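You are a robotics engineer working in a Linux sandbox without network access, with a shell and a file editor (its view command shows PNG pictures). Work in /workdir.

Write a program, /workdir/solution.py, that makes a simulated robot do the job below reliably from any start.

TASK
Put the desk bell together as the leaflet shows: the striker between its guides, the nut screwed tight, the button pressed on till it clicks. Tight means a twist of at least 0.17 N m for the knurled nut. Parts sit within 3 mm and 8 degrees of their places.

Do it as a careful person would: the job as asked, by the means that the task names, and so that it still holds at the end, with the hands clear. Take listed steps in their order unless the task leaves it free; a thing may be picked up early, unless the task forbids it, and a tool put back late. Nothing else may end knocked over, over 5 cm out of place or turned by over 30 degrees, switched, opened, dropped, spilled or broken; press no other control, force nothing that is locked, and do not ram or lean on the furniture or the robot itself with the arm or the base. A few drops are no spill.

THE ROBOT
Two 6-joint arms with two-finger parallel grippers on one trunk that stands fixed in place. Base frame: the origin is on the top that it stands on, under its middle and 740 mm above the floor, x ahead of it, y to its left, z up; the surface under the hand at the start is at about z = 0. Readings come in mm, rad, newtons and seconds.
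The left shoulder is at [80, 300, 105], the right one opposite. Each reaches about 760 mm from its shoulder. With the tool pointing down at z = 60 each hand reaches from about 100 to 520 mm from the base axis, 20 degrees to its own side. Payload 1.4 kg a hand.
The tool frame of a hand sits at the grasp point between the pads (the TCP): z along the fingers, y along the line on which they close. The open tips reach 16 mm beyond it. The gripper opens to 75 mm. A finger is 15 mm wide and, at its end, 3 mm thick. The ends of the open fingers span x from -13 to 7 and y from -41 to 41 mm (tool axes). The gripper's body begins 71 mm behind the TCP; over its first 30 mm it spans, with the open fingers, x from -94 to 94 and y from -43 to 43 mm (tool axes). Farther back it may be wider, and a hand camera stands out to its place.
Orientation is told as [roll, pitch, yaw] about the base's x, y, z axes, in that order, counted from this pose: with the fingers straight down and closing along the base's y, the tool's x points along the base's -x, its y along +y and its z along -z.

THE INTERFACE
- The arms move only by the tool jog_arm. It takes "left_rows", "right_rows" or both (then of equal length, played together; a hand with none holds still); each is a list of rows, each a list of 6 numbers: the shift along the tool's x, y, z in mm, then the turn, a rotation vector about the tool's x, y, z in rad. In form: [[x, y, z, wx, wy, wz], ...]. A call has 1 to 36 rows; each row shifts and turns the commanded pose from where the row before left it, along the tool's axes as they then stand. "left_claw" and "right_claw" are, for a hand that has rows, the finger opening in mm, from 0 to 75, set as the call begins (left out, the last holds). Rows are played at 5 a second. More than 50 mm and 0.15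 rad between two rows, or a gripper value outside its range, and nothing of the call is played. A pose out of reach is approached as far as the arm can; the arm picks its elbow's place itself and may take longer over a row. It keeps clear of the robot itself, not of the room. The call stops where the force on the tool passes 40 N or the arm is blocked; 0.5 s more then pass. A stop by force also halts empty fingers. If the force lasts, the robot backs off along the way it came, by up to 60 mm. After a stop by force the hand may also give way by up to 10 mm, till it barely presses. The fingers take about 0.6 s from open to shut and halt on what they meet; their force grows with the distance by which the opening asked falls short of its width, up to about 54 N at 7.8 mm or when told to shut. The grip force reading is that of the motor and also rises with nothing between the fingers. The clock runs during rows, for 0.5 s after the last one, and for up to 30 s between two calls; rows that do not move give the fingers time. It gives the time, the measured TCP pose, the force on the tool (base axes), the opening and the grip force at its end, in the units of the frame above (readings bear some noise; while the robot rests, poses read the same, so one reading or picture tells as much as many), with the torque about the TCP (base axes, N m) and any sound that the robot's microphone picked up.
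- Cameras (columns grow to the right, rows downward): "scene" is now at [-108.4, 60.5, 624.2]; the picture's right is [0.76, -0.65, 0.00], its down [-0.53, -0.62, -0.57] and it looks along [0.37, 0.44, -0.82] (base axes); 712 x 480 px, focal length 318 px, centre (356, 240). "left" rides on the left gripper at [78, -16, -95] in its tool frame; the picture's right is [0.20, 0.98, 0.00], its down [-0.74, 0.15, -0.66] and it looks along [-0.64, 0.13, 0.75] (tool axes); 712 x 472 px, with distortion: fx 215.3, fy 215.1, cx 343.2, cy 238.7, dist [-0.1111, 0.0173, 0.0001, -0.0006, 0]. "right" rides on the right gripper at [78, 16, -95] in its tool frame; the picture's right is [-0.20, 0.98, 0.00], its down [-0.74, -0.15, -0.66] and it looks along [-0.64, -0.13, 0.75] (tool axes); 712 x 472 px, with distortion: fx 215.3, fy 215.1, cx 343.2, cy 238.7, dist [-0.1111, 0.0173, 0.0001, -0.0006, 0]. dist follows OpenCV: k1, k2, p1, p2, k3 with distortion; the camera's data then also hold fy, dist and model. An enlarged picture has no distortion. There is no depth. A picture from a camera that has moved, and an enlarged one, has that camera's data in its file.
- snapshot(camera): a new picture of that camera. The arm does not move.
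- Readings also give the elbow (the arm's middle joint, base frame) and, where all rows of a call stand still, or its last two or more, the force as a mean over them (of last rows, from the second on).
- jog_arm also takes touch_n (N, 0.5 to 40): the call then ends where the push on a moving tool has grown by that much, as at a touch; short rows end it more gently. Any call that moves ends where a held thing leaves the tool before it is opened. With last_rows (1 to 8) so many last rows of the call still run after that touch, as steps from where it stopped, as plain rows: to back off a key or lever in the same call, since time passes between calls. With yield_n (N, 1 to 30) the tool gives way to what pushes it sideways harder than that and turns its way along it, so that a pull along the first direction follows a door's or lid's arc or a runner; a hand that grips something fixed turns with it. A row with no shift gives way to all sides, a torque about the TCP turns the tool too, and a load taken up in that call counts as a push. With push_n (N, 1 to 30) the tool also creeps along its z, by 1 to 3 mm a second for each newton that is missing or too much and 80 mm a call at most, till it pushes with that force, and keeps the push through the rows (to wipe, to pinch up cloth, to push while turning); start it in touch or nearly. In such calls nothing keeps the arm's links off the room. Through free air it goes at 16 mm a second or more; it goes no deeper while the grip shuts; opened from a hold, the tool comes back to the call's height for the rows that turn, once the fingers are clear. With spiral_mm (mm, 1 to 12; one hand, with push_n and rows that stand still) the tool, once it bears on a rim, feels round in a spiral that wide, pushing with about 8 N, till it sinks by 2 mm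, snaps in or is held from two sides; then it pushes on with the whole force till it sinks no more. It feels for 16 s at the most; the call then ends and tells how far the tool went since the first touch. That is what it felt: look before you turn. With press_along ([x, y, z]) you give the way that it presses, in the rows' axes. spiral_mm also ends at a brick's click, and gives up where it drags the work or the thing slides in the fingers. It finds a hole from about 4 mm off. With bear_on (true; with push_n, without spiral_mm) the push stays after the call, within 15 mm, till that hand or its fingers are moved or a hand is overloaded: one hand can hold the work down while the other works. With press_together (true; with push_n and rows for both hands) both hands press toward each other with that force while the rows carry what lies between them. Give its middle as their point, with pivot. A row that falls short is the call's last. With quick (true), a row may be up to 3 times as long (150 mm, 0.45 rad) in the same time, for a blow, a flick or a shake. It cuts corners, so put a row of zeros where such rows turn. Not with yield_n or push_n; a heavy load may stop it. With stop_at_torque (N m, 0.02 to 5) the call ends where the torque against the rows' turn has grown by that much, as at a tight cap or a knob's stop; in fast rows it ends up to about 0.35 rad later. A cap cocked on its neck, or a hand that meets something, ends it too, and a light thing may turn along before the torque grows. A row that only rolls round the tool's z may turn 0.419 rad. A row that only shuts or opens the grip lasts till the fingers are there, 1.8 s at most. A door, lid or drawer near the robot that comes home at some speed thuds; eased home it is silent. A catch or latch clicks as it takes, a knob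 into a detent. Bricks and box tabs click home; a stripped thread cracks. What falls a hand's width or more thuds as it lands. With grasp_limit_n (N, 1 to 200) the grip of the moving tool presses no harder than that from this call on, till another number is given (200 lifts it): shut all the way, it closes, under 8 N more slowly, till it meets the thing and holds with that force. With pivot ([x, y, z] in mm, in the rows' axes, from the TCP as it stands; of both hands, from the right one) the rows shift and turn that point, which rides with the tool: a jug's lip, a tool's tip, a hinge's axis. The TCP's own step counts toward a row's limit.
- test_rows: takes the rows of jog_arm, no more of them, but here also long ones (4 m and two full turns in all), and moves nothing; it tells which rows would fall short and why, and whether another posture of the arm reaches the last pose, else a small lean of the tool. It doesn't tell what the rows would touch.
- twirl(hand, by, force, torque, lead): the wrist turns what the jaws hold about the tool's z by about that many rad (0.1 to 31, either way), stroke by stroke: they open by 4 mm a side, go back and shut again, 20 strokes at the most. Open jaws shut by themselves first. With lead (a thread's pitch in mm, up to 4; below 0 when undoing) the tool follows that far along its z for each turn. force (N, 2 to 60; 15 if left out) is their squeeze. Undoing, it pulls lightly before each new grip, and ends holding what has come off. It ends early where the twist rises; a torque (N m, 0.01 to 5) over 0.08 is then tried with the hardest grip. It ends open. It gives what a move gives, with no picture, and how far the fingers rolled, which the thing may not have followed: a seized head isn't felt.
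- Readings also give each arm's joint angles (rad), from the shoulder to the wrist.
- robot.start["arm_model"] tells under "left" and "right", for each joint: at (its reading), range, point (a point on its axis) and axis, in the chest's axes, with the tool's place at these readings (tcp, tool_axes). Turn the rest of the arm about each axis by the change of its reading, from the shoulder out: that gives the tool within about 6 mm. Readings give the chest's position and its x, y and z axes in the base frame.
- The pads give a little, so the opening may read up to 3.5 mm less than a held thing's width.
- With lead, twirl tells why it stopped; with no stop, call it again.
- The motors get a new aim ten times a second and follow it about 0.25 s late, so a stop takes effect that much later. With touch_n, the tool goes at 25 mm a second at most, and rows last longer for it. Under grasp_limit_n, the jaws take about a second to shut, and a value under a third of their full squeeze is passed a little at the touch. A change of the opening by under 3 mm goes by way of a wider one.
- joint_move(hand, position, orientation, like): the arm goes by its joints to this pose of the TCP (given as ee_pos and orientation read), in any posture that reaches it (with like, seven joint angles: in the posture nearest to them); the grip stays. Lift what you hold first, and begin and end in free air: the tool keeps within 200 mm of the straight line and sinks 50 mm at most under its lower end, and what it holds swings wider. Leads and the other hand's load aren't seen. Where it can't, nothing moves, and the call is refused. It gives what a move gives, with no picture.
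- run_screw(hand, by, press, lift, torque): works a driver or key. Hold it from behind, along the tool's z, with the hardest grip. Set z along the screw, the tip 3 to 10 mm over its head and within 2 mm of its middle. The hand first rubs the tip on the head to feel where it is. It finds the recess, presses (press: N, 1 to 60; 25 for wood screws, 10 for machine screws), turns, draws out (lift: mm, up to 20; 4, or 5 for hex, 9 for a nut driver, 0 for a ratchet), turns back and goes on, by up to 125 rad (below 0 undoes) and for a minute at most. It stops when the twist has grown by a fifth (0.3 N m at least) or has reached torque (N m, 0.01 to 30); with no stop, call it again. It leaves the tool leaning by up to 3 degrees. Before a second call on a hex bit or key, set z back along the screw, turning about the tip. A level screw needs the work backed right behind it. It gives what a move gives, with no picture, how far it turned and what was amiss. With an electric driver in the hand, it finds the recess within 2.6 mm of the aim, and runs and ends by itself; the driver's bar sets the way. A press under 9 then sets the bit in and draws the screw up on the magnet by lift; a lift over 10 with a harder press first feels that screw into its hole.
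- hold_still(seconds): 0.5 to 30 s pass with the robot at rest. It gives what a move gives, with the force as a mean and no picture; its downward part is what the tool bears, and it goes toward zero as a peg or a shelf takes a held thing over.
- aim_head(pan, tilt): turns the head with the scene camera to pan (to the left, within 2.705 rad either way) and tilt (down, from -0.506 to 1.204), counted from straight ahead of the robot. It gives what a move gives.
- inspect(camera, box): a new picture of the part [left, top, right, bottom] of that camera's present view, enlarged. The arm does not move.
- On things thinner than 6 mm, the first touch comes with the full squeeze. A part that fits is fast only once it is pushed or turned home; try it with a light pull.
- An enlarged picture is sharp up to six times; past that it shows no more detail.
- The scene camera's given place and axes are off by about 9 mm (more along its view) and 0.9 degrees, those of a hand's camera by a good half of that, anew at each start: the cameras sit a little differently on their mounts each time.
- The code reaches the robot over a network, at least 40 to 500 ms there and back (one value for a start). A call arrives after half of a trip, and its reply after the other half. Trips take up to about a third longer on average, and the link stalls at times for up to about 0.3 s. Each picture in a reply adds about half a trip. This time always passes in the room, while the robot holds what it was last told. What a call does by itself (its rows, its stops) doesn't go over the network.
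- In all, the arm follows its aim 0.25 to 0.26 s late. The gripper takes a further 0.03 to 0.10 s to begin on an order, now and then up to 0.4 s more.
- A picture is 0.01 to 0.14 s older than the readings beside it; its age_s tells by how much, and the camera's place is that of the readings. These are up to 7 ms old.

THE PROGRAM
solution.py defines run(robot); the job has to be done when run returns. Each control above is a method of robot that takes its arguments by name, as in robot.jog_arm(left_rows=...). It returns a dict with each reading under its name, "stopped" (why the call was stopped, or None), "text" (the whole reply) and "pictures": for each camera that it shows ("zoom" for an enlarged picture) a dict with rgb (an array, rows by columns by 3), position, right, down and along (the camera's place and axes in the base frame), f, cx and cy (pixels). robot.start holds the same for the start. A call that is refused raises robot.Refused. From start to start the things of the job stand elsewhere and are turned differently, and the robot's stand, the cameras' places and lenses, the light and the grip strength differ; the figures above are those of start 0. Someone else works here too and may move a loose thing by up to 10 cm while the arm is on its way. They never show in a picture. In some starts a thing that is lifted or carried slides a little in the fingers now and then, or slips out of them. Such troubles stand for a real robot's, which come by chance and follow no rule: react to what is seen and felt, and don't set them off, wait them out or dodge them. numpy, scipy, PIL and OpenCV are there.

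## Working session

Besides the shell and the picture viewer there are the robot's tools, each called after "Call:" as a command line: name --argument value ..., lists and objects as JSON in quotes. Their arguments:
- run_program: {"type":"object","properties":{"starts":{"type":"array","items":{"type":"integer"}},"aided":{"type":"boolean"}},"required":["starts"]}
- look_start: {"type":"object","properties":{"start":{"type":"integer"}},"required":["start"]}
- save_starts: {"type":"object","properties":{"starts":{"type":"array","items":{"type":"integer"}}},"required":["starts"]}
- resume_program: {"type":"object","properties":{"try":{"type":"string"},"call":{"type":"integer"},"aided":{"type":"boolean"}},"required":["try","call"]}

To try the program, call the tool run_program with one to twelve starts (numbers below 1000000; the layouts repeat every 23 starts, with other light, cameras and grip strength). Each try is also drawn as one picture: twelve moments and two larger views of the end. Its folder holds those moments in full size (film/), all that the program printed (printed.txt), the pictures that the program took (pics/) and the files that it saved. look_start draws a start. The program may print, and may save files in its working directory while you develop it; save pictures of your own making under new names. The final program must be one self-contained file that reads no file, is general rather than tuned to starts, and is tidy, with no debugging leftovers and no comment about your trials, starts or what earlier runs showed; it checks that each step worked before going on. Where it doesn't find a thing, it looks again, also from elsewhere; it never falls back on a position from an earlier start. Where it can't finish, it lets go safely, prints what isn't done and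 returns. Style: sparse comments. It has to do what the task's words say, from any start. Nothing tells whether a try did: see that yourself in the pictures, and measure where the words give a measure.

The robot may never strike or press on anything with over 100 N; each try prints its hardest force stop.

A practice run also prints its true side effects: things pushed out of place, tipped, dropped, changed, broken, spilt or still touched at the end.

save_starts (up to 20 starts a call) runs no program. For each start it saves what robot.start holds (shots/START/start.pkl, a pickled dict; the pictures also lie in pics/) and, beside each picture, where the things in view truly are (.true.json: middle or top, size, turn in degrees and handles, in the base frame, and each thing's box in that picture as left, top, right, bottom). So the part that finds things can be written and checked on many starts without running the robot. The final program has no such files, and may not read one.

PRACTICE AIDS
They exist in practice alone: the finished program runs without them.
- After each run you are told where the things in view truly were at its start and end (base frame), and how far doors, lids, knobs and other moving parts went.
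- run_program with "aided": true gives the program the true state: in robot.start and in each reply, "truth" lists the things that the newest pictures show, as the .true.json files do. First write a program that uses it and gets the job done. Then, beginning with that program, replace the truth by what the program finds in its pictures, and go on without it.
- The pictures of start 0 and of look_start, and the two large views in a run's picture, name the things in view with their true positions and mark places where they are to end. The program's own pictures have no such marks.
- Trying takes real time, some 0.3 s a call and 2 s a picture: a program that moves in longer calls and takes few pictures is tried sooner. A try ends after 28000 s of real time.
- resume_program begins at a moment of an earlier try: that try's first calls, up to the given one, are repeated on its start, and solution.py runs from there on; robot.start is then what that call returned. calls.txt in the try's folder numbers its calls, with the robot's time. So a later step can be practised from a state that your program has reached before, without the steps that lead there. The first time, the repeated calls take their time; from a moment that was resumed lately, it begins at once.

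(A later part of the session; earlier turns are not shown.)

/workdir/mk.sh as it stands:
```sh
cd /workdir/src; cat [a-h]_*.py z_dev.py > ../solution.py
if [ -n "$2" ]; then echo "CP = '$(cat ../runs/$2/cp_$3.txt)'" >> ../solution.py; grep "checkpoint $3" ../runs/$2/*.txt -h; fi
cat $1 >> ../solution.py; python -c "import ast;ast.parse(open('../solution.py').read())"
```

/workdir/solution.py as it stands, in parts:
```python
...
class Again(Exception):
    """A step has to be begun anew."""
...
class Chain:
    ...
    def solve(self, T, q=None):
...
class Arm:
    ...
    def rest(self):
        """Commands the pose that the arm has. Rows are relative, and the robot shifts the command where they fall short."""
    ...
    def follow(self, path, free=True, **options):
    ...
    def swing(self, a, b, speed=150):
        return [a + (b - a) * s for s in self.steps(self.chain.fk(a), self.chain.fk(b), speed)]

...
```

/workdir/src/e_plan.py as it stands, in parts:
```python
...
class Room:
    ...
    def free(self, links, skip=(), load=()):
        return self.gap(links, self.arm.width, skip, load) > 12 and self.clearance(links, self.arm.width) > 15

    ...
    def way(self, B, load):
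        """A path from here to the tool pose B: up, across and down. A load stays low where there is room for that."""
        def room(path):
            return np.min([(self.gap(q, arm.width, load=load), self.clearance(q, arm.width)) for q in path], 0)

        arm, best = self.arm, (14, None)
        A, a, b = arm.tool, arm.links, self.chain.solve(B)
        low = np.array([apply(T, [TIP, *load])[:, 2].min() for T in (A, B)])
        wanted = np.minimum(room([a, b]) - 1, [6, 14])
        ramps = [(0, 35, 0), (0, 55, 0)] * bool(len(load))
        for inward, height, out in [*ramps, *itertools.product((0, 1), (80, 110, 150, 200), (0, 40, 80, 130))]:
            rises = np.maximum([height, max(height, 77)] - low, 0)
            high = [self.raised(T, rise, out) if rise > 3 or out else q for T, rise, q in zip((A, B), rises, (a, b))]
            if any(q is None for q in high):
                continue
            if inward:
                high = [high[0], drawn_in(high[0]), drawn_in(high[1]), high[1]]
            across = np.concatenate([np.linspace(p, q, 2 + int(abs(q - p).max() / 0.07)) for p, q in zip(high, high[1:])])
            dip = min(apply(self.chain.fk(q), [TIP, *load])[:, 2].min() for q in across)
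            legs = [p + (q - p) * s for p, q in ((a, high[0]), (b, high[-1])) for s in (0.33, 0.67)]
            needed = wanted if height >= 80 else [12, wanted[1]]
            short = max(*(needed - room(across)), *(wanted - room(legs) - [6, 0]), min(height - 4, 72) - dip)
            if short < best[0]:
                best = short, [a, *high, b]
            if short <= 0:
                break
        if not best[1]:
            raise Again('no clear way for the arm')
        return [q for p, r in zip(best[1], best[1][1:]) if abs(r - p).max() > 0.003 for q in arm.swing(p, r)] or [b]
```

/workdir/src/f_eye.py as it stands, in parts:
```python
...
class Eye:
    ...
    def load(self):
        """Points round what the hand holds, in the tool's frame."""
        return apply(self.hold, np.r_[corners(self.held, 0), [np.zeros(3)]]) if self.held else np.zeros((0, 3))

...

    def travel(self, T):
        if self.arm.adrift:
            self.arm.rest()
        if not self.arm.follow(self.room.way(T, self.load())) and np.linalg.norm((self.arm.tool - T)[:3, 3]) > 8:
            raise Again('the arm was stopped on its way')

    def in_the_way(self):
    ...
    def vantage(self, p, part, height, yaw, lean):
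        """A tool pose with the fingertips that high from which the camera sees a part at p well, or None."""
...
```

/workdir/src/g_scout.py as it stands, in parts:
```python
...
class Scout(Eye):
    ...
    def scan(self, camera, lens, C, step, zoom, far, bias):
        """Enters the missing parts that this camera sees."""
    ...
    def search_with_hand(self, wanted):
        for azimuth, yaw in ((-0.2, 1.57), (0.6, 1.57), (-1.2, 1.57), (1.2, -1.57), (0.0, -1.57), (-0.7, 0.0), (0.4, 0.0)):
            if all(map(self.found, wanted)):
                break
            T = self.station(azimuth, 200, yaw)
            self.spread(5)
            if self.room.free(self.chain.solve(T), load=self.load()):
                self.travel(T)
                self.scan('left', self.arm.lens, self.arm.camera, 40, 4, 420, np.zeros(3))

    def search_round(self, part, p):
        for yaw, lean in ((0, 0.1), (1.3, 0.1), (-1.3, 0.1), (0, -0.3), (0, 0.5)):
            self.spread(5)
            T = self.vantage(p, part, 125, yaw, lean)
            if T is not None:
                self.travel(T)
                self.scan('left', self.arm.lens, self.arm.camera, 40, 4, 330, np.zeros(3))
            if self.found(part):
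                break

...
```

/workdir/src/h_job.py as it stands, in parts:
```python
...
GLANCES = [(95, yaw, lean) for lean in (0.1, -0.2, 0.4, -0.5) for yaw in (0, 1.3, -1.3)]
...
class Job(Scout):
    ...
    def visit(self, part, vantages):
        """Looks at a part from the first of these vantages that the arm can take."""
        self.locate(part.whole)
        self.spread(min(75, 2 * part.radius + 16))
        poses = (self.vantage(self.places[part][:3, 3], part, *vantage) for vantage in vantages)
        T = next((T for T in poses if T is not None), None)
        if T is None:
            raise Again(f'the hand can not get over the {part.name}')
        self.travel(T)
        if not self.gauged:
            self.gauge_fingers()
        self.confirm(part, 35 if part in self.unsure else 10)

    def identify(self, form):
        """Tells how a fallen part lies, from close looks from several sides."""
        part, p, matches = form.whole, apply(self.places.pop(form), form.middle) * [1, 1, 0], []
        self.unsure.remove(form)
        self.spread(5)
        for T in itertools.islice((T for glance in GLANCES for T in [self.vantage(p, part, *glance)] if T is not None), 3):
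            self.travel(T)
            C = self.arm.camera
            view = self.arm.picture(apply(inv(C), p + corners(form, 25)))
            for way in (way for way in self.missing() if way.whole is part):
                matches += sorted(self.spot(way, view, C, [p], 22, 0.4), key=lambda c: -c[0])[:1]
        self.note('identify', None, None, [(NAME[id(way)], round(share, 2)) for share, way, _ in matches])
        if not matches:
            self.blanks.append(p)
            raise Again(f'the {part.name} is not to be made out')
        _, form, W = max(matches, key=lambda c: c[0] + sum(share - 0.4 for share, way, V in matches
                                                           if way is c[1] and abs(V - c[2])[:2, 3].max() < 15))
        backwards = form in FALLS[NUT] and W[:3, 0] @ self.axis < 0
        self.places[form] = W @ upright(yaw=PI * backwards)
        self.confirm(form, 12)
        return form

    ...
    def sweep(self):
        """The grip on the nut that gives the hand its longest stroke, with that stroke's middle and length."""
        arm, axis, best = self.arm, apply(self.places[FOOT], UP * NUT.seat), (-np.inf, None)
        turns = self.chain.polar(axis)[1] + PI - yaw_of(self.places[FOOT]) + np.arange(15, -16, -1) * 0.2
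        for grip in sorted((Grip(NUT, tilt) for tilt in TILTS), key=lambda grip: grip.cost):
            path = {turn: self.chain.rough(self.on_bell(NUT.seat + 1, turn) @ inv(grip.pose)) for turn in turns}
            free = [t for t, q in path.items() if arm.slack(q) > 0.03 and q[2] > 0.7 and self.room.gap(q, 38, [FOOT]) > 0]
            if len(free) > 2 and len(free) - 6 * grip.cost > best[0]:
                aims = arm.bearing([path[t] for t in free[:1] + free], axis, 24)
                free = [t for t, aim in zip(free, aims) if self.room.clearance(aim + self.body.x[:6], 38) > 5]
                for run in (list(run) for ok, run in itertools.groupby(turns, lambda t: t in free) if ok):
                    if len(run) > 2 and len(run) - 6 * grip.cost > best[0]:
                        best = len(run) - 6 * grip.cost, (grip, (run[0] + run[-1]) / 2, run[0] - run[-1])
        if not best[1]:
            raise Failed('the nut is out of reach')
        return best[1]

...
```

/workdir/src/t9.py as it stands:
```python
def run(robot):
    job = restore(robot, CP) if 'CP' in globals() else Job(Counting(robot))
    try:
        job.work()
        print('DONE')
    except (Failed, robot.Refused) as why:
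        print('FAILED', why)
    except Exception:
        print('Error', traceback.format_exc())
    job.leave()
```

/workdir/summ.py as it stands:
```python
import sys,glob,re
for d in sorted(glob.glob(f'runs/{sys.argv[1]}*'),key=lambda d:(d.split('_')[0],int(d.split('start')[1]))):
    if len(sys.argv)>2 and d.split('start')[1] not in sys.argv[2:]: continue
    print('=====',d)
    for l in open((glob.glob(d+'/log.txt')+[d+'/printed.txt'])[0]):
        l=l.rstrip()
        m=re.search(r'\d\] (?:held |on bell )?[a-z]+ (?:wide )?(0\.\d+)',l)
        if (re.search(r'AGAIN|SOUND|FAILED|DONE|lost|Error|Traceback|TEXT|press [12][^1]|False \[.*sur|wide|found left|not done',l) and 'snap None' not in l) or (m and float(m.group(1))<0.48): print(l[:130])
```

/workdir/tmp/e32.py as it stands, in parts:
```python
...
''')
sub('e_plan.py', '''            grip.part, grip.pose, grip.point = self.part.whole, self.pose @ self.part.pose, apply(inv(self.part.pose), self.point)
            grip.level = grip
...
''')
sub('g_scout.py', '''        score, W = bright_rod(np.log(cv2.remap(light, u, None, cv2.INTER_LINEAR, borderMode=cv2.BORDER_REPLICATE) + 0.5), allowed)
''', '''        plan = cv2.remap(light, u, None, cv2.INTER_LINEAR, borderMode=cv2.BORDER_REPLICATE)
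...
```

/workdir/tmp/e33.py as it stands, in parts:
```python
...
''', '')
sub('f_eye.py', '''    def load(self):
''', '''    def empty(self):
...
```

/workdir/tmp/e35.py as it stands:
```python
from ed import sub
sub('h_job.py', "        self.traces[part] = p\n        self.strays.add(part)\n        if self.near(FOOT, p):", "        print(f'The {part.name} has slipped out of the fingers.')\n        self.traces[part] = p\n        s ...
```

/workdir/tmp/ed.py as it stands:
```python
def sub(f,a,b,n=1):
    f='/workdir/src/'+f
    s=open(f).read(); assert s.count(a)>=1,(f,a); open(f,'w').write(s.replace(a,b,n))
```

```bash
cd /workdir && cat > tmp/e36.py <<'EOF'
from ed import sub
sub('e_plan.py', '''        """A path from here to the tool pose B: up, across and down. A load stays low where there is room for that."""''',
 '''        """A path from here to the tool pose B, or None: up, across and down. A load stays low where there is room."""''')
sub('e_plan.py', '''        if not best[1]:
            raise Again('no clear way for the arm')
        return [q for p, r in zip(best[1], best[1][1:]) if abs(r - p).max() > 0.003 for q in arm.swing(p, r)] or [b]''',
'''        if best[1]:
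            return [q for p, r in zip(best[1], best[1][1:]) if abs(r - p).max() > 0.003 for q in arm.swing(p, r)] or [b]''')
sub('f_eye.py', '''    def travel(self, T):
        if self.arm.adrift:
            self.arm.rest()
        if not self.arm.follow(self.room.way(T, self.load())) and np.linalg.norm((self.arm.tool - T)[:3, 3]) > 8:
            raise Again('the arm was stopped on its way')
''', '''    def get_to(self, T):
        """Takes the tool to T; False where there is no such pose or no clear way to it."""
        if self.arm.adrift:
            self.arm.rest()
        path = T is not None and self.room.way(T, self.load())
        if path and not self.arm.follow(path) and np.linalg.norm((self.arm.tool - T)[:3, 3]) > 8:
            raise Again('the arm was stopped on its way')
        return bool(path)

    def travel(self, T):
        if not self.get_to(T):
            raise Again('there is no clear way for the arm')
''')
sub('g_scout.py', '''            if self.room.free(self.chain.solve(T), load=self.load()):
                self.travel(T)
                self.scan(''', '''            if self.room.free(self.chain.solve(T), load=self.load()) and self.get_to(T):
                self.scan(''')
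sub('g_scout.py', '''            T = self.vantage(p, part, 125, yaw, lean)
            if T is not None:
                self.travel(T)
                self.scan(''', '''            if self.get_to(self.vantage(p, part, 125, yaw, lean)):
                self.scan(''')
sub('h_job.py', '''        poses = (self.vantage(self.places[part][:3, 3], part, *vantage) for vantage in vantages)
        T = next((T for T in poses if T is not None), None)
        if T is None:
            raise Again(f'the hand can not get over the {part.name}')
        self.travel(T)
''', '''        if not any(self.get_to(self.vantage(self.places[part][:3, 3], part, *vantage)) for vantage in vantages):
            raise Again(f'the hand can not get over the {part.name}')
''')
sub('h_job.py', '''        for T in itertools.islice((T for glance in GLANCES for T in [self.vantage(p, part, *glance)] if T is not None), 3):
            self.travel(T)
''', '''        for _ in itertools.islice((glance for glance in GLANCES if self.get_to(self.vantage(p, part, *glance))), 3):
''')
EOF
./py tmp/e36.py && grep -n "room.way\|get_to" src/*.py && sh mk.sh t9.py && python -c "import ast;ast.parse(open('/workdir/solution.py').read())"
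```

```text
src/f_eye.py:47:    def get_to(self, T):
src/f_eye.py:51:        path = T is not None and self.room.way(T, self.load())
src/f_eye.py:57:        if not self.get_to(T):
src/g_scout.py:179:            if self.room.free(self.chain.solve(T), load=self.load()) and self.get_to(T):
src/g_scout.py:185:            if self.get_to(self.vantage(p, part, 125, yaw, lean)):
src/h_job.py:73:        if not any(self.get_to(self.vantage(self.places[part][:3, 3], part, *vantage)) for vantage in vantages):
src/h_job.py:84:        for _ in itertools.islice((glance for glance in GLANCES if self.get_to(self.vantage(p, part, *glance))), 3):
```

Call:
run_program --starts '[507,508,509,510,511,512,513,514,515,516,517,520]'

```text
start 507: the program ran to its end; ended at 657 s after 492 calls; force stops 0; side effects: none; picture: runs/077_start507/film.png
truly, at the start (base frame, mm): bell foot middle [280.0, 373.0, 28.0], turned -81.0 degrees; bell striker middle [419.0, 412.0, 8.0], turned 60.0 degrees; bell spacer middle [530.0, 391.0, 11.0], turned -171.0 degrees; fibre washer middle [490.0, 491.0, 16.0], turned -152.0 degrees; bell gong middle [242.0, 221.0, 14.0], turned 153.0 degrees; bell plunger middle [578.0, 538.0, 36.0], turned -152.0 degrees; knurled nut middle [311.0, 278.0, 5.0], turned -50.0 degrees; bell button middle [144.0, 317.0, 6.0], turned -152.0 degrees; bell parts board middle [534.0, 515.0, 13.0], turned -152.0 degrees
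truly, at the end (base frame, mm): bell foot middle [279.0, 373.0, 28.0], turned -84.0 degrees; bell striker middle [281.0, 365.0, 20.0], turned -85.0 degrees; bell gong middle [280.0, 372.0, 31.0], turned -84.0 degrees; bell plunger middle [280.0, 373.0, 48.0], turned -86.0 degrees; knurled nut middle [279.0, 373.0, 50.0], turned 46.0 degrees; bell button middle [280.0, 373.0, 75.0], turned -80.0 degrees; bell parts board middle [535.0, 515.0, 13.0], turned -152.0 degrees; bell leaflet middle [606.0, 225.0, 133.0], turned -130.0 degrees
DONE

start 508: the program ran to its end; ended at 776 s after 494 calls; force stops 0; side effects: none; picture: runs/077_start508/film.png
truly, at the start (base frame, mm): bell foot middle [413.0, 333.0, 28.0], turned 160.0 degrees; bell striker middle [418.0, 502.0, 8.0], turned -34.0 degrees; bell spacer middle [273.0, 352.0, 11.0], turned 157.0 degrees; bell gong middle [307.0, 270.0, 14.0], turned -77.0 degrees; bell plunger middle [581.0, 480.0, 36.0], turned -155.0 degrees; knurled nut middle [230.0, 397.0, 5.0], turned -108.0 degrees; bell button middle [128.0, 243.0, 6.0], turned -107.0 degrees; bell parts board middle [536.0, 460.0, 13.0], turned -155.0 degrees
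truly, at the end (base frame, mm): bell foot middle [413.0, 333.0, 28.0], turned 156.0 degrees; bell striker middle [406.0, 336.0, 20.0], turned 150.0 degrees; bell spacer middle [413.0, 333.0, 28.0], turned -155.0 degrees; bell gong middle [413.0, 333.0, 31.0], turned -70.0 degrees; bell plunger middle [413.0, 333.0, 48.0], turned -96.0 degrees; knurled nut middle [413.0, 333.0, 50.0], turned -87.0 degrees; bell button middle [413.0, 333.0, 75.0], turned 166.0 degrees; bell leaflet middle [563.0, 134.0, 133.0], turned -130.0 degrees; bell parts board middle [534.0, 459.0, 13.0], turned -155.0 degrees
DONE

start 509: the program ran to its end; ended at 705 s after 532 calls; force stops 0; side effects: none; picture: runs/077_start509/film.png
truly, at the start (base frame, mm): bell foot middle [350.0, 391.0, 28.0], turned -56.0 degrees; bell striker middle [315.0, 533.0, 8.0], turned -163.0 degrees; bell spacer middle [429.0, 475.0, 11.0], turned 80.0 degrees; fibre washer middle [512.0, 432.0, 16.0], turned -124.0 degrees; bell gong middle [239.0, 451.0, 14.0], turned 44.0 degrees; knurled nut middle [269.0, 256.0, 5.0], turned -170.0 degrees; bell button middle [171.0, 179.0, 6.0], turned 106.0 degrees; bell parts board middle [540.0, 473.0, 13.0], turned -124.0 degrees
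truly, at the end (base frame, mm): bell foot middle [350.0, 391.0, 28.0], turned -60.0 degrees; bell gong middle [349.0, 392.0, 31.0], turned 180.0 degrees; bell plunger middle [350.0, 391.0, 48.0], turned -57.0 degrees; knurled nut middle [350.0, 391.0, 50.0], turned 115.0 degrees; bell button middle [350.0, 392.0, 75.0], turned 54.0 degrees; bell leaflet middle [587.0, 264.0, 133.0], turned -129.0 degrees; bell parts board middle [541.0, 474.0, 13.0], turned -124.0 degrees
DONE

start 510: the program ran to its end; ended at 758 s after 555 calls; force stops 0; side effects: none; picture: runs/077_start510/film.png
truly, at the start (base frame, mm): bell foot middle [406.0, 314.0, 28.0], turned 146.0 degrees; bell striker middle [445.0, 419.0, 8.0], turned -57.0 degrees; bell spacer middle [330.0, 610.0, 11.0], turned 2.0 degrees; bell gong middle [266.0, 244.0, 14.0], turned -13.0 degrees; bell button middle [109.0, 219.0, 6.0], turned 23.0 degrees; bell leaflet middle [631.0, 203.0, 133.0], turned -133.0 degrees; bell parts board middle [557.0, 476.0, 13.0], turned -118.0 degrees
truly, at the end (base frame, mm): bell foot middle [404.0, 314.0, 28.0], turned 143.0 degrees; bell striker middle [398.0, 319.0, 20.0], turned 140.0 degrees; bell spacer middle [404.0, 314.0, 28.0], turned 40.0 degrees; bell gong middle [404.0, 314.0, 31.0], turned 71.0 degrees; knurled nut middle [404.0, 314.0, 50.0], turned 109.0 degrees; bell button middle [404.0, 314.0, 75.0], turned 147.0 degrees; bell leaflet middle [631.0, 203.0, 133.0], turned -133.0 degrees; bell parts board middle [558.0, 477.0, 13.0], turned -119.0 degrees
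DONE

start 511: the program ran to its end; ended at 682 s after 517 calls; force stops 0; side effects: none; picture: runs/077_start511/film.png
truly, at the start (base frame, mm): bell foot middle [257.0, 363.0, 28.0], turned -12.0 degrees; bell striker middle [418.0, 524.0, 8.0], turned 160.0 degrees; bell spacer middle [468.0, 331.0, 11.0], turned -111.0 degrees; fibre washer middle [541.0, 447.0, 16.0], turned -112.0 degrees; bell gong middle [394.0, 283.0, 14.0], turned -27.0 degrees; bell plunger middle [578.0, 539.0, 36.0], turned -112.0 degrees; knurled nut middle [209.0, 231.0, 5.0], turned -144.0 degrees; bell button middle [137.0, 335.0, 6.0], turned 11.0 degrees; bell parts board middle [559.0, 494.0, 13.0], turned -112.0 degrees
truly, at the end (base frame, mm): bell foot middle [222.0, 293.0, 28.0], turned -15.0 degrees; bell striker middle [229.0, 291.0, 20.0], turned -16.0 degrees; bell gong middle [221.0, 293.0, 31.0], turned -127.0 degrees; bell plunger middle [222.0, 293.0, 48.0], turned -80.0 degrees; knurled nut middle [222.0, 293.0, 50.0], turned -152.0 degrees; bell button middle [221.0, 293.0, 75.0], turned -170.0 degrees; bell leaflet middle [607.0, 212.0, 133.0], turned -121.0 degrees; bell parts board middle [558.0, 493.0, 13.0], turned -112.0 degrees
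DONE

start 512: the program ran to its end; ended at 698 s after 456 calls; force stops 0; side effects: none; picture: runs/077_start512/film.png
truly, at the start (base frame, mm): bell foot middle [262.0, 364.0, 28.0], turned 149.0 degrees; bell striker middle [441.0, 408.0, 8.0], turned 125.0 degrees; bell spacer middle [336.0, 428.0, 11.0], turned -52.0 degrees; fibre washer middle [478.0, 504.0, 16.0], turned -102.0 degrees; bell gong middle [416.0, 307.0, 14.0], turned 150.0 degrees; bell plunger middle [500.0, 601.0, 36.0], turned -102.0 degrees; knurled nut middle [300.0, 237.0, 5.0], turned -137.0 degrees; bell button middle [154.0, 204.0, 6.0], turned -72.0 degrees; bell leaflet middle [553.0, 121.0, 133.0], turned -132.0 degrees; bell parts board middle [488.0, 553.0, 13.0], turned -102.0 degrees
truly, at the end (base frame, mm): bell foot middle [261.0, 364.0, 28.0], turned 147.0 degrees; bell striker middle [255.0, 368.0, 20.0], turned 146.0 degrees; bell spacer middle [261.0, 363.0, 28.0], turned -155.0 degrees; fibre washer middle [262.0, 364.0, 41.0], turned 160.0 degrees; bell gong middle [262.0, 364.0, 31.0], turned 66.0 degrees; bell plunger middle [261.0, 364.0, 48.0], turned 170.0 degrees; knurled nut middle [261.0, 364.0, 50.0], turned 137.0 degrees; bell button middle [261.0, 364.0, 75.0], turned -151.0 degrees; bell parts board middle [489.0, 552.0, 13.0], turned -103.0 degrees; bell leaflet middle [553.0, 121.0, 133.0], turned -132.0 degrees
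DONE

start 513: the program ran to its end; ended at 630 s after 457 calls; force stops 0; side effects: none; picture: runs/077_start513/film.png
truly, at the start (base frame, mm): bell foot middle [290.0, 346.0, 28.0], turned -85.0 degrees; bell striker middle [271.0, 460.0, 8.0], turned 160.0 degrees; bell spacer middle [484.0, 540.0, 11.0], turned -20.0 degrees; fibre washer middle [441.0, 347.0, 16.0], turned -118.0 degrees; bell gong middle [238.0, 207.0, 14.0], turned 8.0 degrees; bell plunger middle [488.0, 434.0, 36.0], turned -118.0 degrees; knurled nut middle [171.0, 108.0, 5.0], turned -104.0 degrees; bell button middle [162.0, 189.0, 6.0], turned -135.0 degrees; bell parts board middle [464.0, 391.0, 13.0], turned -118.0 degrees; bell leaflet middle [490.0, 101.0, 133.0], turned -125.0 degrees
truly, at the end (base frame, mm): bell foot middle [289.0, 345.0, 28.0], turned -87.0 degrees; bell striker middle [289.0, 339.0, 20.0], turned -88.0 degrees; bell spacer middle [289.0, 345.0, 28.0], turned 35.0 degrees; fibre washer middle [289.0, 345.0, 41.0], turned -37.0 degrees; bell gong middle [288.0, 345.0, 31.0], turned 138.0 degrees; bell plunger middle [289.0, 345.0, 48.0], turned -46.0 degrees; knurled nut middle [289.0, 345.0, 50.0], turned 37.0 degrees; bell button middle [289.0, 345.0, 75.0], turned 158.0 degrees; bell parts board middle [465.0, 391.0, 13.0], turned -118.0 degrees; bell leaflet middle [490.0, 101.0, 133.0], turned -125.0 degrees
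DONE

start 514: the program ran to its end; ended at 689 s after 519 calls; force stops 0; side effects: none; picture: runs/077_start514/film.png
truly, at the start (base frame, mm): bell foot middle [221.0, 127.0, 28.0], turned 98.0 degrees; bell striker middle [299.0, 369.0, 8.0], turned 177.0 degrees; bell spacer middle [363.0, 449.0, 11.0], turned -25.0 degrees; fibre washer middle [310.0, 279.0, 16.0], turned -153.0 degrees; bell gong middle [148.0, 241.0, 14.0], turned 55.0 degrees; bell plunger middle [398.0, 325.0, 36.0], turned -153.0 degrees; knurled nut middle [115.0, 70.0, 5.0], turned 23.0 degrees; bell button middle [-8.0, 249.0, 6.0], turned -35.0 degrees; bell parts board middle [354.0, 302.0, 13.0], turned -153.0 degrees; bell leaflet middle [357.0, -45.0, 133.0], turned -147.0 degrees
truly, at the end (base frame, mm): bell foot middle [222.0, 128.0, 28.0], turned 95.0 degrees; bell striker middle [222.0, 135.0, 20.0], turned 94.0 degrees; bell spacer middle [221.0, 128.0, 28.0], turned 169.0 degrees; fibre washer middle [221.0, 128.0, 41.0], turned 74.0 degrees; bell gong middle [221.0, 127.0, 31.0], turned 89.0 degrees; bell plunger middle [221.0, 128.0, 48.0], turned 68.0 degrees; knurled nut middle [222.0, 128.0, 50.0], turned -60.0 degrees; bell button middle [221.0, 128.0, 75.0], turned -136.0 degrees; bell leaflet middle [357.0, -45.0, 133.0], turned -147.0 degrees; bell parts board middle [357.0, 303.0, 13.0], turned -153.0 degrees
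DONE

start 515: the program ran to its end; ended at 713 s after 466 calls; force stops 0; side effects: none; picture: runs/077_start515/film.png
truly, at the start (base frame, mm): bell foot middle [200.0, 138.0, 28.0], turned 132.0 degrees; bell spacer middle [318.0, 335.0, 11.0], turned -152.0 degrees; fibre washer middle [384.0, 278.0, 16.0], turned -132.0 degrees; bell gong middle [287.0, 236.0, 14.0], turned -117.0 degrees; bell plunger middle [450.0, 352.0, 36.0], turned -132.0 degrees; knurled nut middle [147.0, 216.0, 5.0], turned -34.0 degrees; bell button middle [107.0, 28.0, 6.0], turned 168.0 degrees; bell parts board middle [417.0, 315.0, 13.0], turned -132.0 degrees; bell leaflet middle [368.0, -33.0, 133.0], turned -138.0 degrees
truly, at the end (base frame, mm): bell foot middle [206.0, 128.0, 28.0], turned 132.0 degrees; bell spacer middle [206.0, 129.0, 28.0], turned -129.0 degrees; fibre washer middle [206.0, 129.0, 41.0], turned -104.0 degrees; bell gong middle [206.0, 129.0, 31.0], turned -79.0 degrees; bell plunger middle [206.0, 129.0, 48.0], turned 82.0 degrees; knurled nut middle [206.0, 128.0, 50.0], turned 159.0 degrees; bell button middle [206.0, 128.0, 75.0], turned -70.0 degrees; bell leaflet middle [368.0, -33.0, 133.0], turned -138.0 degrees; bell parts board middle [418.0, 315.0, 13.0], turned -132.0 degrees
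DONE

start 516: the program ran to its end; ended at 923 s after 560 calls; force stops 0; side effects: none; picture: runs/077_start516/film.png
truly, at the start (base frame, mm): bell foot middle [235.0, 174.0, 28.0], turned -118.0 degrees; bell striker middle [172.0, 316.0, 8.0], turned -123.0 degrees; bell spacer middle [140.0, 221.0, 11.0], turned 76.0 degrees; fibre washer middle [412.0, 274.0, 16.0], turned -108.0 degrees; bell gong middle [170.0, 70.0, 14.0], turned -14.0 degrees; bell plunger middle [442.0, 368.0, 36.0], turned -108.0 degrees; knurled nut middle [80.0, 136.0, 5.0], turned 11.0 degrees; bell button middle [23.0, 166.0, 6.0], turned -121.0 degrees; bell parts board middle [427.0, 321.0, 13.0], turned -108.0 degrees; bell leaflet middle [445.0, 30.0, 133.0], turned -123.0 degrees
truly, at the end (base frame, mm): bell foot middle [233.0, 174.0, 28.0], turned -119.0 degrees; fibre washer middle [233.0, 173.0, 41.0], turned 76.0 degrees; bell gong middle [233.0, 173.0, 31.0], turned 90.0 degrees; bell plunger middle [233.0, 174.0, 48.0], turned -67.0 degrees; knurled nut middle [233.0, 174.0, 50.0], turned -74.0 degrees; bell button middle [233.0, 174.0, 75.0], turned -178.0 degrees; bell leaflet middle [445.0, 30.0, 133.0], turned -123.0 degrees; bell parts board middle [428.0, 321.0, 13.0], turned -109.0 degrees
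DONE

start 517: the program ran to its end; ended at 672 s after 496 calls; force stops 0; side effects: none; picture: runs/077_start517/film.png
truly, at the start (base frame, mm): bell foot middle [421.0, 333.0, 28.0], turned -166.0 degrees; bell striker middle [278.0, 403.0, 8.0], turned -177.0 degrees; bell spacer middle [422.0, 522.0, 11.0], turned -174.0 degrees; bell gong middle [289.0, 193.0, 14.0], turned 55.0 degrees; bell plunger middle [625.0, 449.0, 36.0], turned -168.0 degrees; knurled nut middle [212.0, 389.0, 5.0], turned -33.0 degrees; bell button middle [166.0, 196.0, 6.0], turned -71.0 degrees; bell leaflet middle [470.0, 96.0, 133.0], turned -129.0 degrees; bell parts board middle [577.0, 440.0, 13.0], turned -168.0 degrees
truly, at the end (base frame, mm): bell foot middle [417.0, 331.0, 28.0], turned -168.0 degrees; bell striker middle [410.0, 330.0, 20.0], turned -172.0 degrees; bell spacer middle [417.0, 331.0, 28.0], turned -166.0 degrees; bell gong middle [417.0, 331.0, 31.0], turned 146.0 degrees; bell plunger middle [417.0, 331.0, 48.0], turned 134.0 degrees; knurled nut middle [417.0, 331.0, 50.0], turned -5.0 degrees; bell button middle [417.0, 331.0, 75.0], turned 28.0 degrees; bell leaflet middle [470.0, 96.0, 133.0], turned -129.0 degrees; bell parts board middle [576.0, 440.0, 13.0], turned -168.0 degrees
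DONE

start 520: the program ran to its end; ended at 770 s after 556 calls; force stops 0; side effects: none; picture: runs/077_start520/film.png
truly, at the start (base frame, mm): bell foot middle [112.0, 118.0, 28.0], turned -159.0 degrees; bell striker middle [1.0, 240.0, 8.0], turned 149.0 degrees; bell spacer middle [103.0, 468.0, 11.0], turned 17.0 degrees; fibre washer middle [244.0, 266.0, 16.0], turned -74.0 degrees; bell gong middle [224.0, 23.0, 14.0], turned 39.0 degrees; bell plunger middle [217.0, 362.0, 36.0], turned -74.0 degrees; knurled nut middle [143.0, 23.0, 5.0], turned 119.0 degrees; bell button middle [101.0, -37.0, 6.0], turned 113.0 degrees; bell leaflet middle [436.0, 237.0, 133.0], turned -101.0 degrees; bell parts board middle [230.0, 315.0, 13.0], turned -74.0 degrees; printer hood middle [215.0, -550.0, 40.0], turned -90.0 degrees
truly, at the end (base frame, mm): bell foot middle [112.0, 119.0, 28.0], turned -161.0 degrees; fibre washer middle [112.0, 119.0, 41.0], turned -71.0 degrees; bell gong middle [111.0, 119.0, 31.0], turned 96.0 degrees; bell plunger middle [112.0, 119.0, 48.0], turned 87.0 degrees; knurled nut middle [112.0, 119.0, 50.0], turned -159.0 degrees; bell button middle [112.0, 119.0, 75.0], turned -152.0 degrees; printer hood middle [215.0, -550.0, 40.0], turned -90.0 degrees; bell parts board middle [232.0, 314.0, 13.0], turned -75.0 degrees; bell leaflet middle [436.0, 237.0, 133.0], turned -101.0 degrees
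DONE
```

```bash
cd /workdir && python summ.py 077 | cut -c1-170; for d in runs/076_start* runs/077_start*; do echo $d $(grep -a " twists " $d/log.txt | tail -1 | cut -c1-150); done
```

```text
===== runs/077_start507
DONE
===== runs/077_start508
DONE
===== runs/077_start509
 172.5 [51] washer 0.302 False [507.01 436.54  14.09] -157.500 moved [0. 0. 0.] sur 12.208 scale 1.016
 175.1 [53] washer 0.320 False [501.86 433.85  14.08] -157.500 moved [0. 0. 0.] sur 0.088 scale 1.027
 238.5 SOUND/STOP jog_arm None stopped in row 4 (left hand): the held thing left the tool; the commanded pose is now the measured 
 238.5 TEXT jog_arm ['stopped in row 4 (left hand): the held thing left the tool; the commanded pose is now the measured one']
 239.3 AGAIN the gong is not held as it was
 240.4 lost gong 11.100 [223.22 449.18  44.57]
 251.5 found left gong 0.706 [230.43 452.87   0.  ] -0.000
DONE
===== runs/077_start510
DONE
===== runs/077_start511
  48.5 [5] foot 0.068 False [268.42 362.79   0.  ] -13.217 moved [0. 0. 0.] sur 3.307 scale 1.003
  48.5 [6] foot 0.168 False [268.42 362.79   0.  ] -13.217 moved [0. 0. 0.] sur 3.307 scale 0.867
  48.5 AGAIN the foot is not where it was
  71.3 found left foot 0.727 [235.76 292.54   0.  ] 0.000
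 667.0 press 16 [2.1, -1.5, 14.2] [ 0.03  1.31 71.13] False
 667.9 press 20 [2.8, -1.8, 19.0] [-0.81  2.07 70.57] True
DONE
===== runs/077_start512
 239.8 [64] gong 0.454 True [426.6  303.58  -0.1 ] -0.000 moved [ 1.57 -2.99 -0.1 ] sur 17.575 scale 0.969
DONE
===== runs/077_start513
DONE
===== runs/077_start514
 561.6 [124] plunger 0.248 False [386.91 314.24   8.  ] 0.001 moved [0. 0. 0.] sur 0.764 scale 1.062
 561.6 [125] plunger 0.251 False [386.91 314.24   8.  ] 0.001 moved [0. 0. 0.] sur 0.764 scale 1.251
 561.6 AGAIN the plunger is not where it was
 566.8 found left plunger 0.670 [404.39 327.26   8.  ] -0.002
DONE
===== runs/077_start515
 139.0 [26] foot 0.259 False [206.32 140.24   0.12] 132.876 moved [0. 0. 0.] sur 2.442 scale 0.980
 147.2 [30] foot 0.246 False [206.91 132.24   0.05] 132.914 moved [0. 0. 0.] sur 9.913 scale 0.974
 611.3 [130] plunger 0.476 True [455.59 358.54   7.98] -168.748 moved [ 0.09 -0.2  -0.01] sur 2.418 scale 0.998
DONE
===== runs/077_start516
 205.5 [33] spacer 0.190 False [158.51 221.79   0.01] 176.250 moved [0. 0. 0.] sur 0.109 scale 0.981
 205.5 [34] spacer 0.196 False [158.51 221.79   0.01] 176.250 moved [0. 0. 0.] sur 0.109 scale 0.995
 205.5 AGAIN the spacer is not where it was
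 218.0 found left spacer 0.659 [192.34 144.81   0.  ] -0.000
 361.7 [74] gong 0.472 True [189.23  66.3   -0.12] 0.000 moved [ 1.58 -4.93 -0.12] sur 22.962 scale 0.964
DONE
===== runs/077_start517
 128.4 [32] held striker wide 0.626 d [-0.04  0.03 -0.01] [-0.27  0.49 -0.28] y -0.052 scale 1.000
DONE
===== runs/077_start520
  75.2 AGAIN the hand can not get over the foot
  89.2 found left spacer 0.759 [ 93.36 474.95  -0.  ] -0.000
 704.2 [148] button 0.072 False [ 92.33 -36.82  -0.  ] -168.749 moved [0. 0. 0.] sur 0.012 scale 1.032
 704.2 [149] button 0.129 False [ 92.33 -36.82  -0.  ] -168.749 moved [0. 0. 0.] sur 0.012 scale 1.081
 704.2 AGAIN the button is not where it was
 718.5 found left button 0.955 [164.84   1.     0.  ] 0.000
DONE
runs/076_start495 665.0 twists [0, -0.03, 0.11, 0.14, 0.08, 0.08, 0.09, 0.09, 0.07, 0.1, 0.11, 0.09, 0.1, 0.14, 0.15, 0.15, 0.15, 0.24, 0.32, 0.41, 0.54] [-1.1, 1.8, 2
runs/076_start496 572.7 twists [0, -0.07, 0.26, 0.35, 0.43] [-1.1, -2.8, 14.7] 22.900
runs/076_start497 654.0 twists [0, -0.02, 0.09, 0.07, 0.03, 0.04, 0.08, 0.06, 0.05, 0.07, 0.11, 0.08, 0.12, 0.14, 0.23, 0.28, 0.34, 0.37, 0.45] [-0.7, 4.7, 17.2] 22.80
runs/076_start498 622.3 twists [0, -0.04, 0.06, 0.04, 0.02, 0.06, 0.1, 0.06, 0.06, 0.1, 0.04, 0.09, 0.2, 0.25, 0.25, 0.35, 0.47] [-2.8, 0.5, 15.5] 22.800
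runs/076_start499 842.8 twists [0, -0.02, 0.06, 0.09, 0.04, 0.09, 0.08, 0.06, 0.08, 0.07, 0.07, 0.11, 0.14, 0.11, 0.19, 0.22, 0.29, 0.42, 0.51] [-1.6, 0.5, 16.3] 23.70
runs/076_start500 758.2 twists [0, -0.01, 0.06, 0.05, 0.06, 0.06, 0.06, 0.05, 0.06, 0.11, 0.09, 0.11, 0.17, 0.19, 0.24, 0.28, 0.4, 0.47] [-1.7, -1.3, 17.7] 23.500
runs/076_start501 733.1 twists [0, 0.01, 0.03, 0.05, 0.06, 0.09, 0.08, 0.09, 0.1, 0.1, 0.12, 0.15, 0.21, 0.28, 0.36, 0.41, 0.55] [-2.7, 1.7, 17.4] 23.600
runs/076_start502 740.0 twists [0, 0.04, 0.1, 0.13, 0.11, 0.1, 0.15, 0.33, 0.38, 0.46] [-4.1, 0.0, 20.7] 23.800
runs/076_start503 725.9 twists [0, 0.02, 0.1, 0.09, 0.08, 0.09, 0.09, 0.1, 0.11, 0.12, 0.16, 0.23, 0.31, 0.34, 0.44] [-1.1, 1.1, 17.1] 23.500
runs/076_start504 555.9 twists [0, 0.02, 0.3, 0.42, 0.46] [-2.9, -0.8, 17.7] 22.800
runs/076_start505 969.7 twists [0, -0.03, 0.08, 0.04, 0.11, 0.07, 0.12, 0.08, 0.06, 0.11, 0.16, 0.14, 0.17, 0.19, 0.25, 0.35, 0.42, 0.51] [-3.5, -4.9, 19.1] 23.600
runs/076_start506 599.0 twists [0, 0.01, 0.07, 0.07, 0.15, 0.15, 0.24, 0.23, 0.34, 0.4, 0.51] [-2.9, 0.4, 20.1] 23.700
runs/077_start507 549.6 twists [0, -0.04, 0.08, 0.07, 0.13, 0.14, 0.11, 0.2, 0.25, 0.29, 0.42, 0.33, 0.64] [-2.2, -0.2, 16.3] 23.200
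runs/077_start508 643.1 twists [0, 0.05, 0.03, 0.08, 0.06, 0.12, 0.2, 0.26, 0.3, 0.37, 0.44] [-3.5, 0.0, 20.1] 23.400
runs/077_start509 577.7 twists [0, -0.07, 0.03, 0.09, 0.1, 0.14, 0.07, 0.17, 0.22, 0.31, 0.35, 0.46] [-2.9, -0.6, 17.1] 22.800
runs/077_start510 637.4 twists [0, -0.01, 0.07, 0.06, 0.12, 0.13, 0.14, 0.19, 0.2, 0.29, 0.28, 0.43] [-3.4, 0.6, 19.1] 23.500
runs/077_start511 568.5 twists [0, 0.01, 0.08, 0.07, 0.08, 0.05, 0.09, 0.09, 0.07, 0.21, 0.28, 0.29, 0.41, 0.45] [4.2, 0.5, 18.7] 22.900
runs/077_start512 586.6 twists [0, 0.02, 0.1, 0.11, 0.1, 0.13, 0.18, 0.2, 0.29, 0.33, 0.42, 0.53] [-1.4, -0.7, 18.7] 23.700
runs/077_start513 529.2 twists [0, 0.01, 0.08, 0.07, 0.13, 0.11, 0.17, 0.22, 0.29, 0.33, 0.41, 0.46] [-3.8, 1.3, 18.1] 22.900
runs/077_start514 550.3 twists [0, 0.0, 0.04, 0.07, 0.07, 0.05, 0.05, 0.05, 0.09, 0.1, 0.08, 0.11, 0.17, 0.2, 0.28, 0.29, 0.34, 0.29, 0.57] [-0.7, 2.6, 18.6] 23.000
runs/077_start515 589.5 twists [0, -0.01, 0.07, 0.11, 0.09, 0.08, 0.1, 0.1, 0.12, 0.1, 0.09, 0.12, 0.15, 0.15, 0.27, 0.35, 0.37, 0.5] [-0.2, 3.1, 16.5] 22.800
runs/077_start516 760.9 twists [0, 0.06, 0.1, 0.09, 0.13, 0.13, 0.1, 0.11, 0.21, 0.22, 0.29, 0.32, 0.45] [-2.1, 3.4, 19.3] 22.900
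runs/077_start517 548.9 twists [0, 0.03, 0.07, 0.07, 0.1, 0.1, 0.15, 0.13, 0.15, 0.2, 0.27, 0.27, 0.41, 0.45] [-2.6, -0.4, 18.5] 22.800
runs/077_start520 628.6 twists [0, -0.02, 0.23, 0.23, 0.37, 0.43] [-1.7, 3.3, 15.4] 23.600
```

```bash
cd /workdir && awk '$1>95 && $1<185' runs/077_start515/log.txt | cut -c1-200
```

```text
  96.5 [11] striker 0.590 True [168.81 352.77  -0.04] 1.043 moved [ 2.8  -1.57 -0.04] sur 2.976 scale 0.987
  96.5 grip striker -0.550 11 False [ 0.08  0.19  2.3   1.15  1.83 -0.46]
 104.0 [12] striker 0.683 True [168.89 351.12  -0.01] 2.672 moved [ 0.08 -1.66  0.03] sur 9.159 scale 1.012
 106.8 [13] striker 0.768 True [168.9  350.82   0.02] 2.687 moved [ 0.01 -0.29  0.03] sur 2.620 scale 1.008
 109.6 [14] striker 0.810 True [169.05 350.44   0.03] 2.704 moved [ 0.14 -0.38  0.01] sur 5.412 scale 1.004
 109.6 miss [-0.75 -0.21 -0.09] -0.588
 109.6 before [-0.79 -0.24 -0.03]
 113.0 shut 10.000 29.200
 113.0 [15] held striker 0.805 d [0.19 0.33 0.64] [-0.01 -0.05  0.52] y -0.212 scale 1.004
 116.0 [16] held striker 0.706 d [0.01 0.08 0.3 ] [-0.02  0.35  0.36] y -0.105 scale 1.002
 127.4 [17] held striker 0.673 d [-0.09 -0.09  1.03] [-0.06 -0.03 -0.02] y -0.201 scale 1.008
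 127.4 [18] foot 0.749 True [206.82 140.27   0.08] 132.875 moved [-0.37  1.19  0.08] sur 3.799 scale 1.003
 130.5 [19] held striker 0.708 d [-0.17 -0.07  1.  ] [ 0.22 -0.21  0.23] y -0.249 scale 1.008
 130.5 [20] foot 0.715 True [206.5  140.25   0.1 ] 132.882 moved [-0.32 -0.02  0.02] sur 2.290 scale 1.002
 130.5 aside [-0.33 -0.97] gap 4.524 lean [-0.1   0.08]
 134.4 centred [0.17 0.21]
 134.4 [21] held striker 0.698 d [-0.14 -0.08  1.01] [-0.21 -0.25 -0.15] y -0.292 scale 1.008
 134.4 [22] foot 0.729 True [206.49 140.36   0.1 ] 132.867 moved [-0.01  0.11 -0.  ] sur 3.881 scale 1.000
 134.4 aside [0.32 0.44] gap 6.173 lean [-0.04  0.4 ]
 136.5 [23] held striker 0.701 d [-0.22 -0.12  1.43] [-0.15 -0.46  0.  ] y -0.411 scale 1.011
 136.5 [24] foot 0.722 True [206.32 140.24   0.12] 132.876 moved [-0.17 -0.11  0.02] sur 2.442 scale 1.003
 136.5 entered [ 0.49  0.67 -4.66] [-0.5, -0.6, 0.1]
 139.0 [25] held striker 0.692 d [-0.09 -0.05  0.57] [-0.46  0.43 -0.21] y -0.357 scale 1.004
 139.0 [26] foot 0.259 False [206.32 140.24   0.12] 132.876 moved [0. 0. 0.] sur 2.442 scale 0.980
 139.0 [27] foot 0.711 True [207.47 133.29   0.08] 132.898 moved [ 1.15 -6.95 -0.04] sur 3.202 scale 1.002
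 142.0 [28] held striker 0.747 d [-0.13 -0.08  0.95] [-0.01 -0.29  0.41] y -0.427 scale 1.007
 142.0 [29] foot 0.625 True [206.91 132.24   0.05] 132.914 moved [-0.56 -1.05 -0.03] sur 9.913 scale 0.999
 142.0 seated [ 0.15  0.35 16.47] 13.000 [-0.8, 4.3, 6.1]
 147.2 [30] foot 0.246 False [206.91 132.24   0.05] 132.914 moved [0. 0. 0.] sur 9.913 scale 0.974
 147.2 [31] foot 0.751 True [212.45 129.52   0.01] 132.914 moved [ 5.53 -2.72 -0.05] sur 0.117 scale 1.000
 147.2 [32] on bell striker 0.734 [-0.09 -0.08 12.49] [ 0.05 -0.24 15.99] [-0.36 -0.33  3.03]
 156.4 [33] spacer 0.753 True [322.7  341.05  -0.02] -0.000 moved [-4.94 -2.14 -0.02] sur 0.511 scale 0.995
 156.4 grip spacer 0 16.880 False [-0.16  0.21  1.98  0.95  1.57  0.03]
 159.8 [34] spacer 0.716 True [322.21 340.07  -0.03] -168.750 moved [-0.49 -0.98 -0.01] sur 4.637 scale 1.001
 162.5 [35] spacer 0.717 True [322.22 340.06  -0.02] -168.750 moved [ 0.02 -0.01  0.01] sur 0.088 scale 1.002
 165.2 [36] spacer 0.693 True [321.92 340.36  -0.03] -168.750 moved [-0.3  0.3 -0. ] sur 4.543 scale 0.999
 165.2 miss [-0.29 -0.04 -0.17] 0.020
 165.2 before [ 0.32 -0.02 -0.16]
 168.7 shut 16.000 15.900
 168.7 [37] held spacer 0.763 d [-0.62  0.85  0.48] [-0.6   0.14  0.  ] y -0.064 scale 1.001
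 171.9 [38] held spacer 0.670 d [0.08 0.02 0.13] [ 0.06 -0.07 -0.  ] y -0.073 scale 1.001
 177.8 [39] held spacer 0.679 d [-0.04  0.07  0.11] [-0.32 -0.45 -0.  ] y -0.132 scale 1.001
 177.8 [40] foot 0.660 True [211.73 127.76  -0.04] 132.914 moved [-0.71 -1.76 -0.04] sur 0.534 scale 0.999
 181.0 [41] held spacer 0.689 d [-0.04 -0.08 -0.08] [0.15 0.14 0.  ] y -0.044 scale 0.999
 181.0 [42] foot 0.655 True [212.01 127.98  -0.04] 132.914 moved [ 0.27  0.22 -0.01] sur 3.617 scale 0.999
 181.0 aside [ 0.63 -0.35] gap 3.790 lean [-0.32 -0.07]
 184.8 centred [ 0.2  -0.11]
 184.8 [43] held spacer 0.686 d [0.05 0.04 0.13] [-0.07  0.13 -0.  ] y -0.098 scale 1.001
 184.8 [44] foot 0.672 True [211.99 128.09  -0.05] 132.914 moved [-0.02  0.11 -0.01] sur 0.535 scale 0.999
 184.8 aside [ 0.15 -0.05] gap 3.816 lean [-0.45 -0.15]
```

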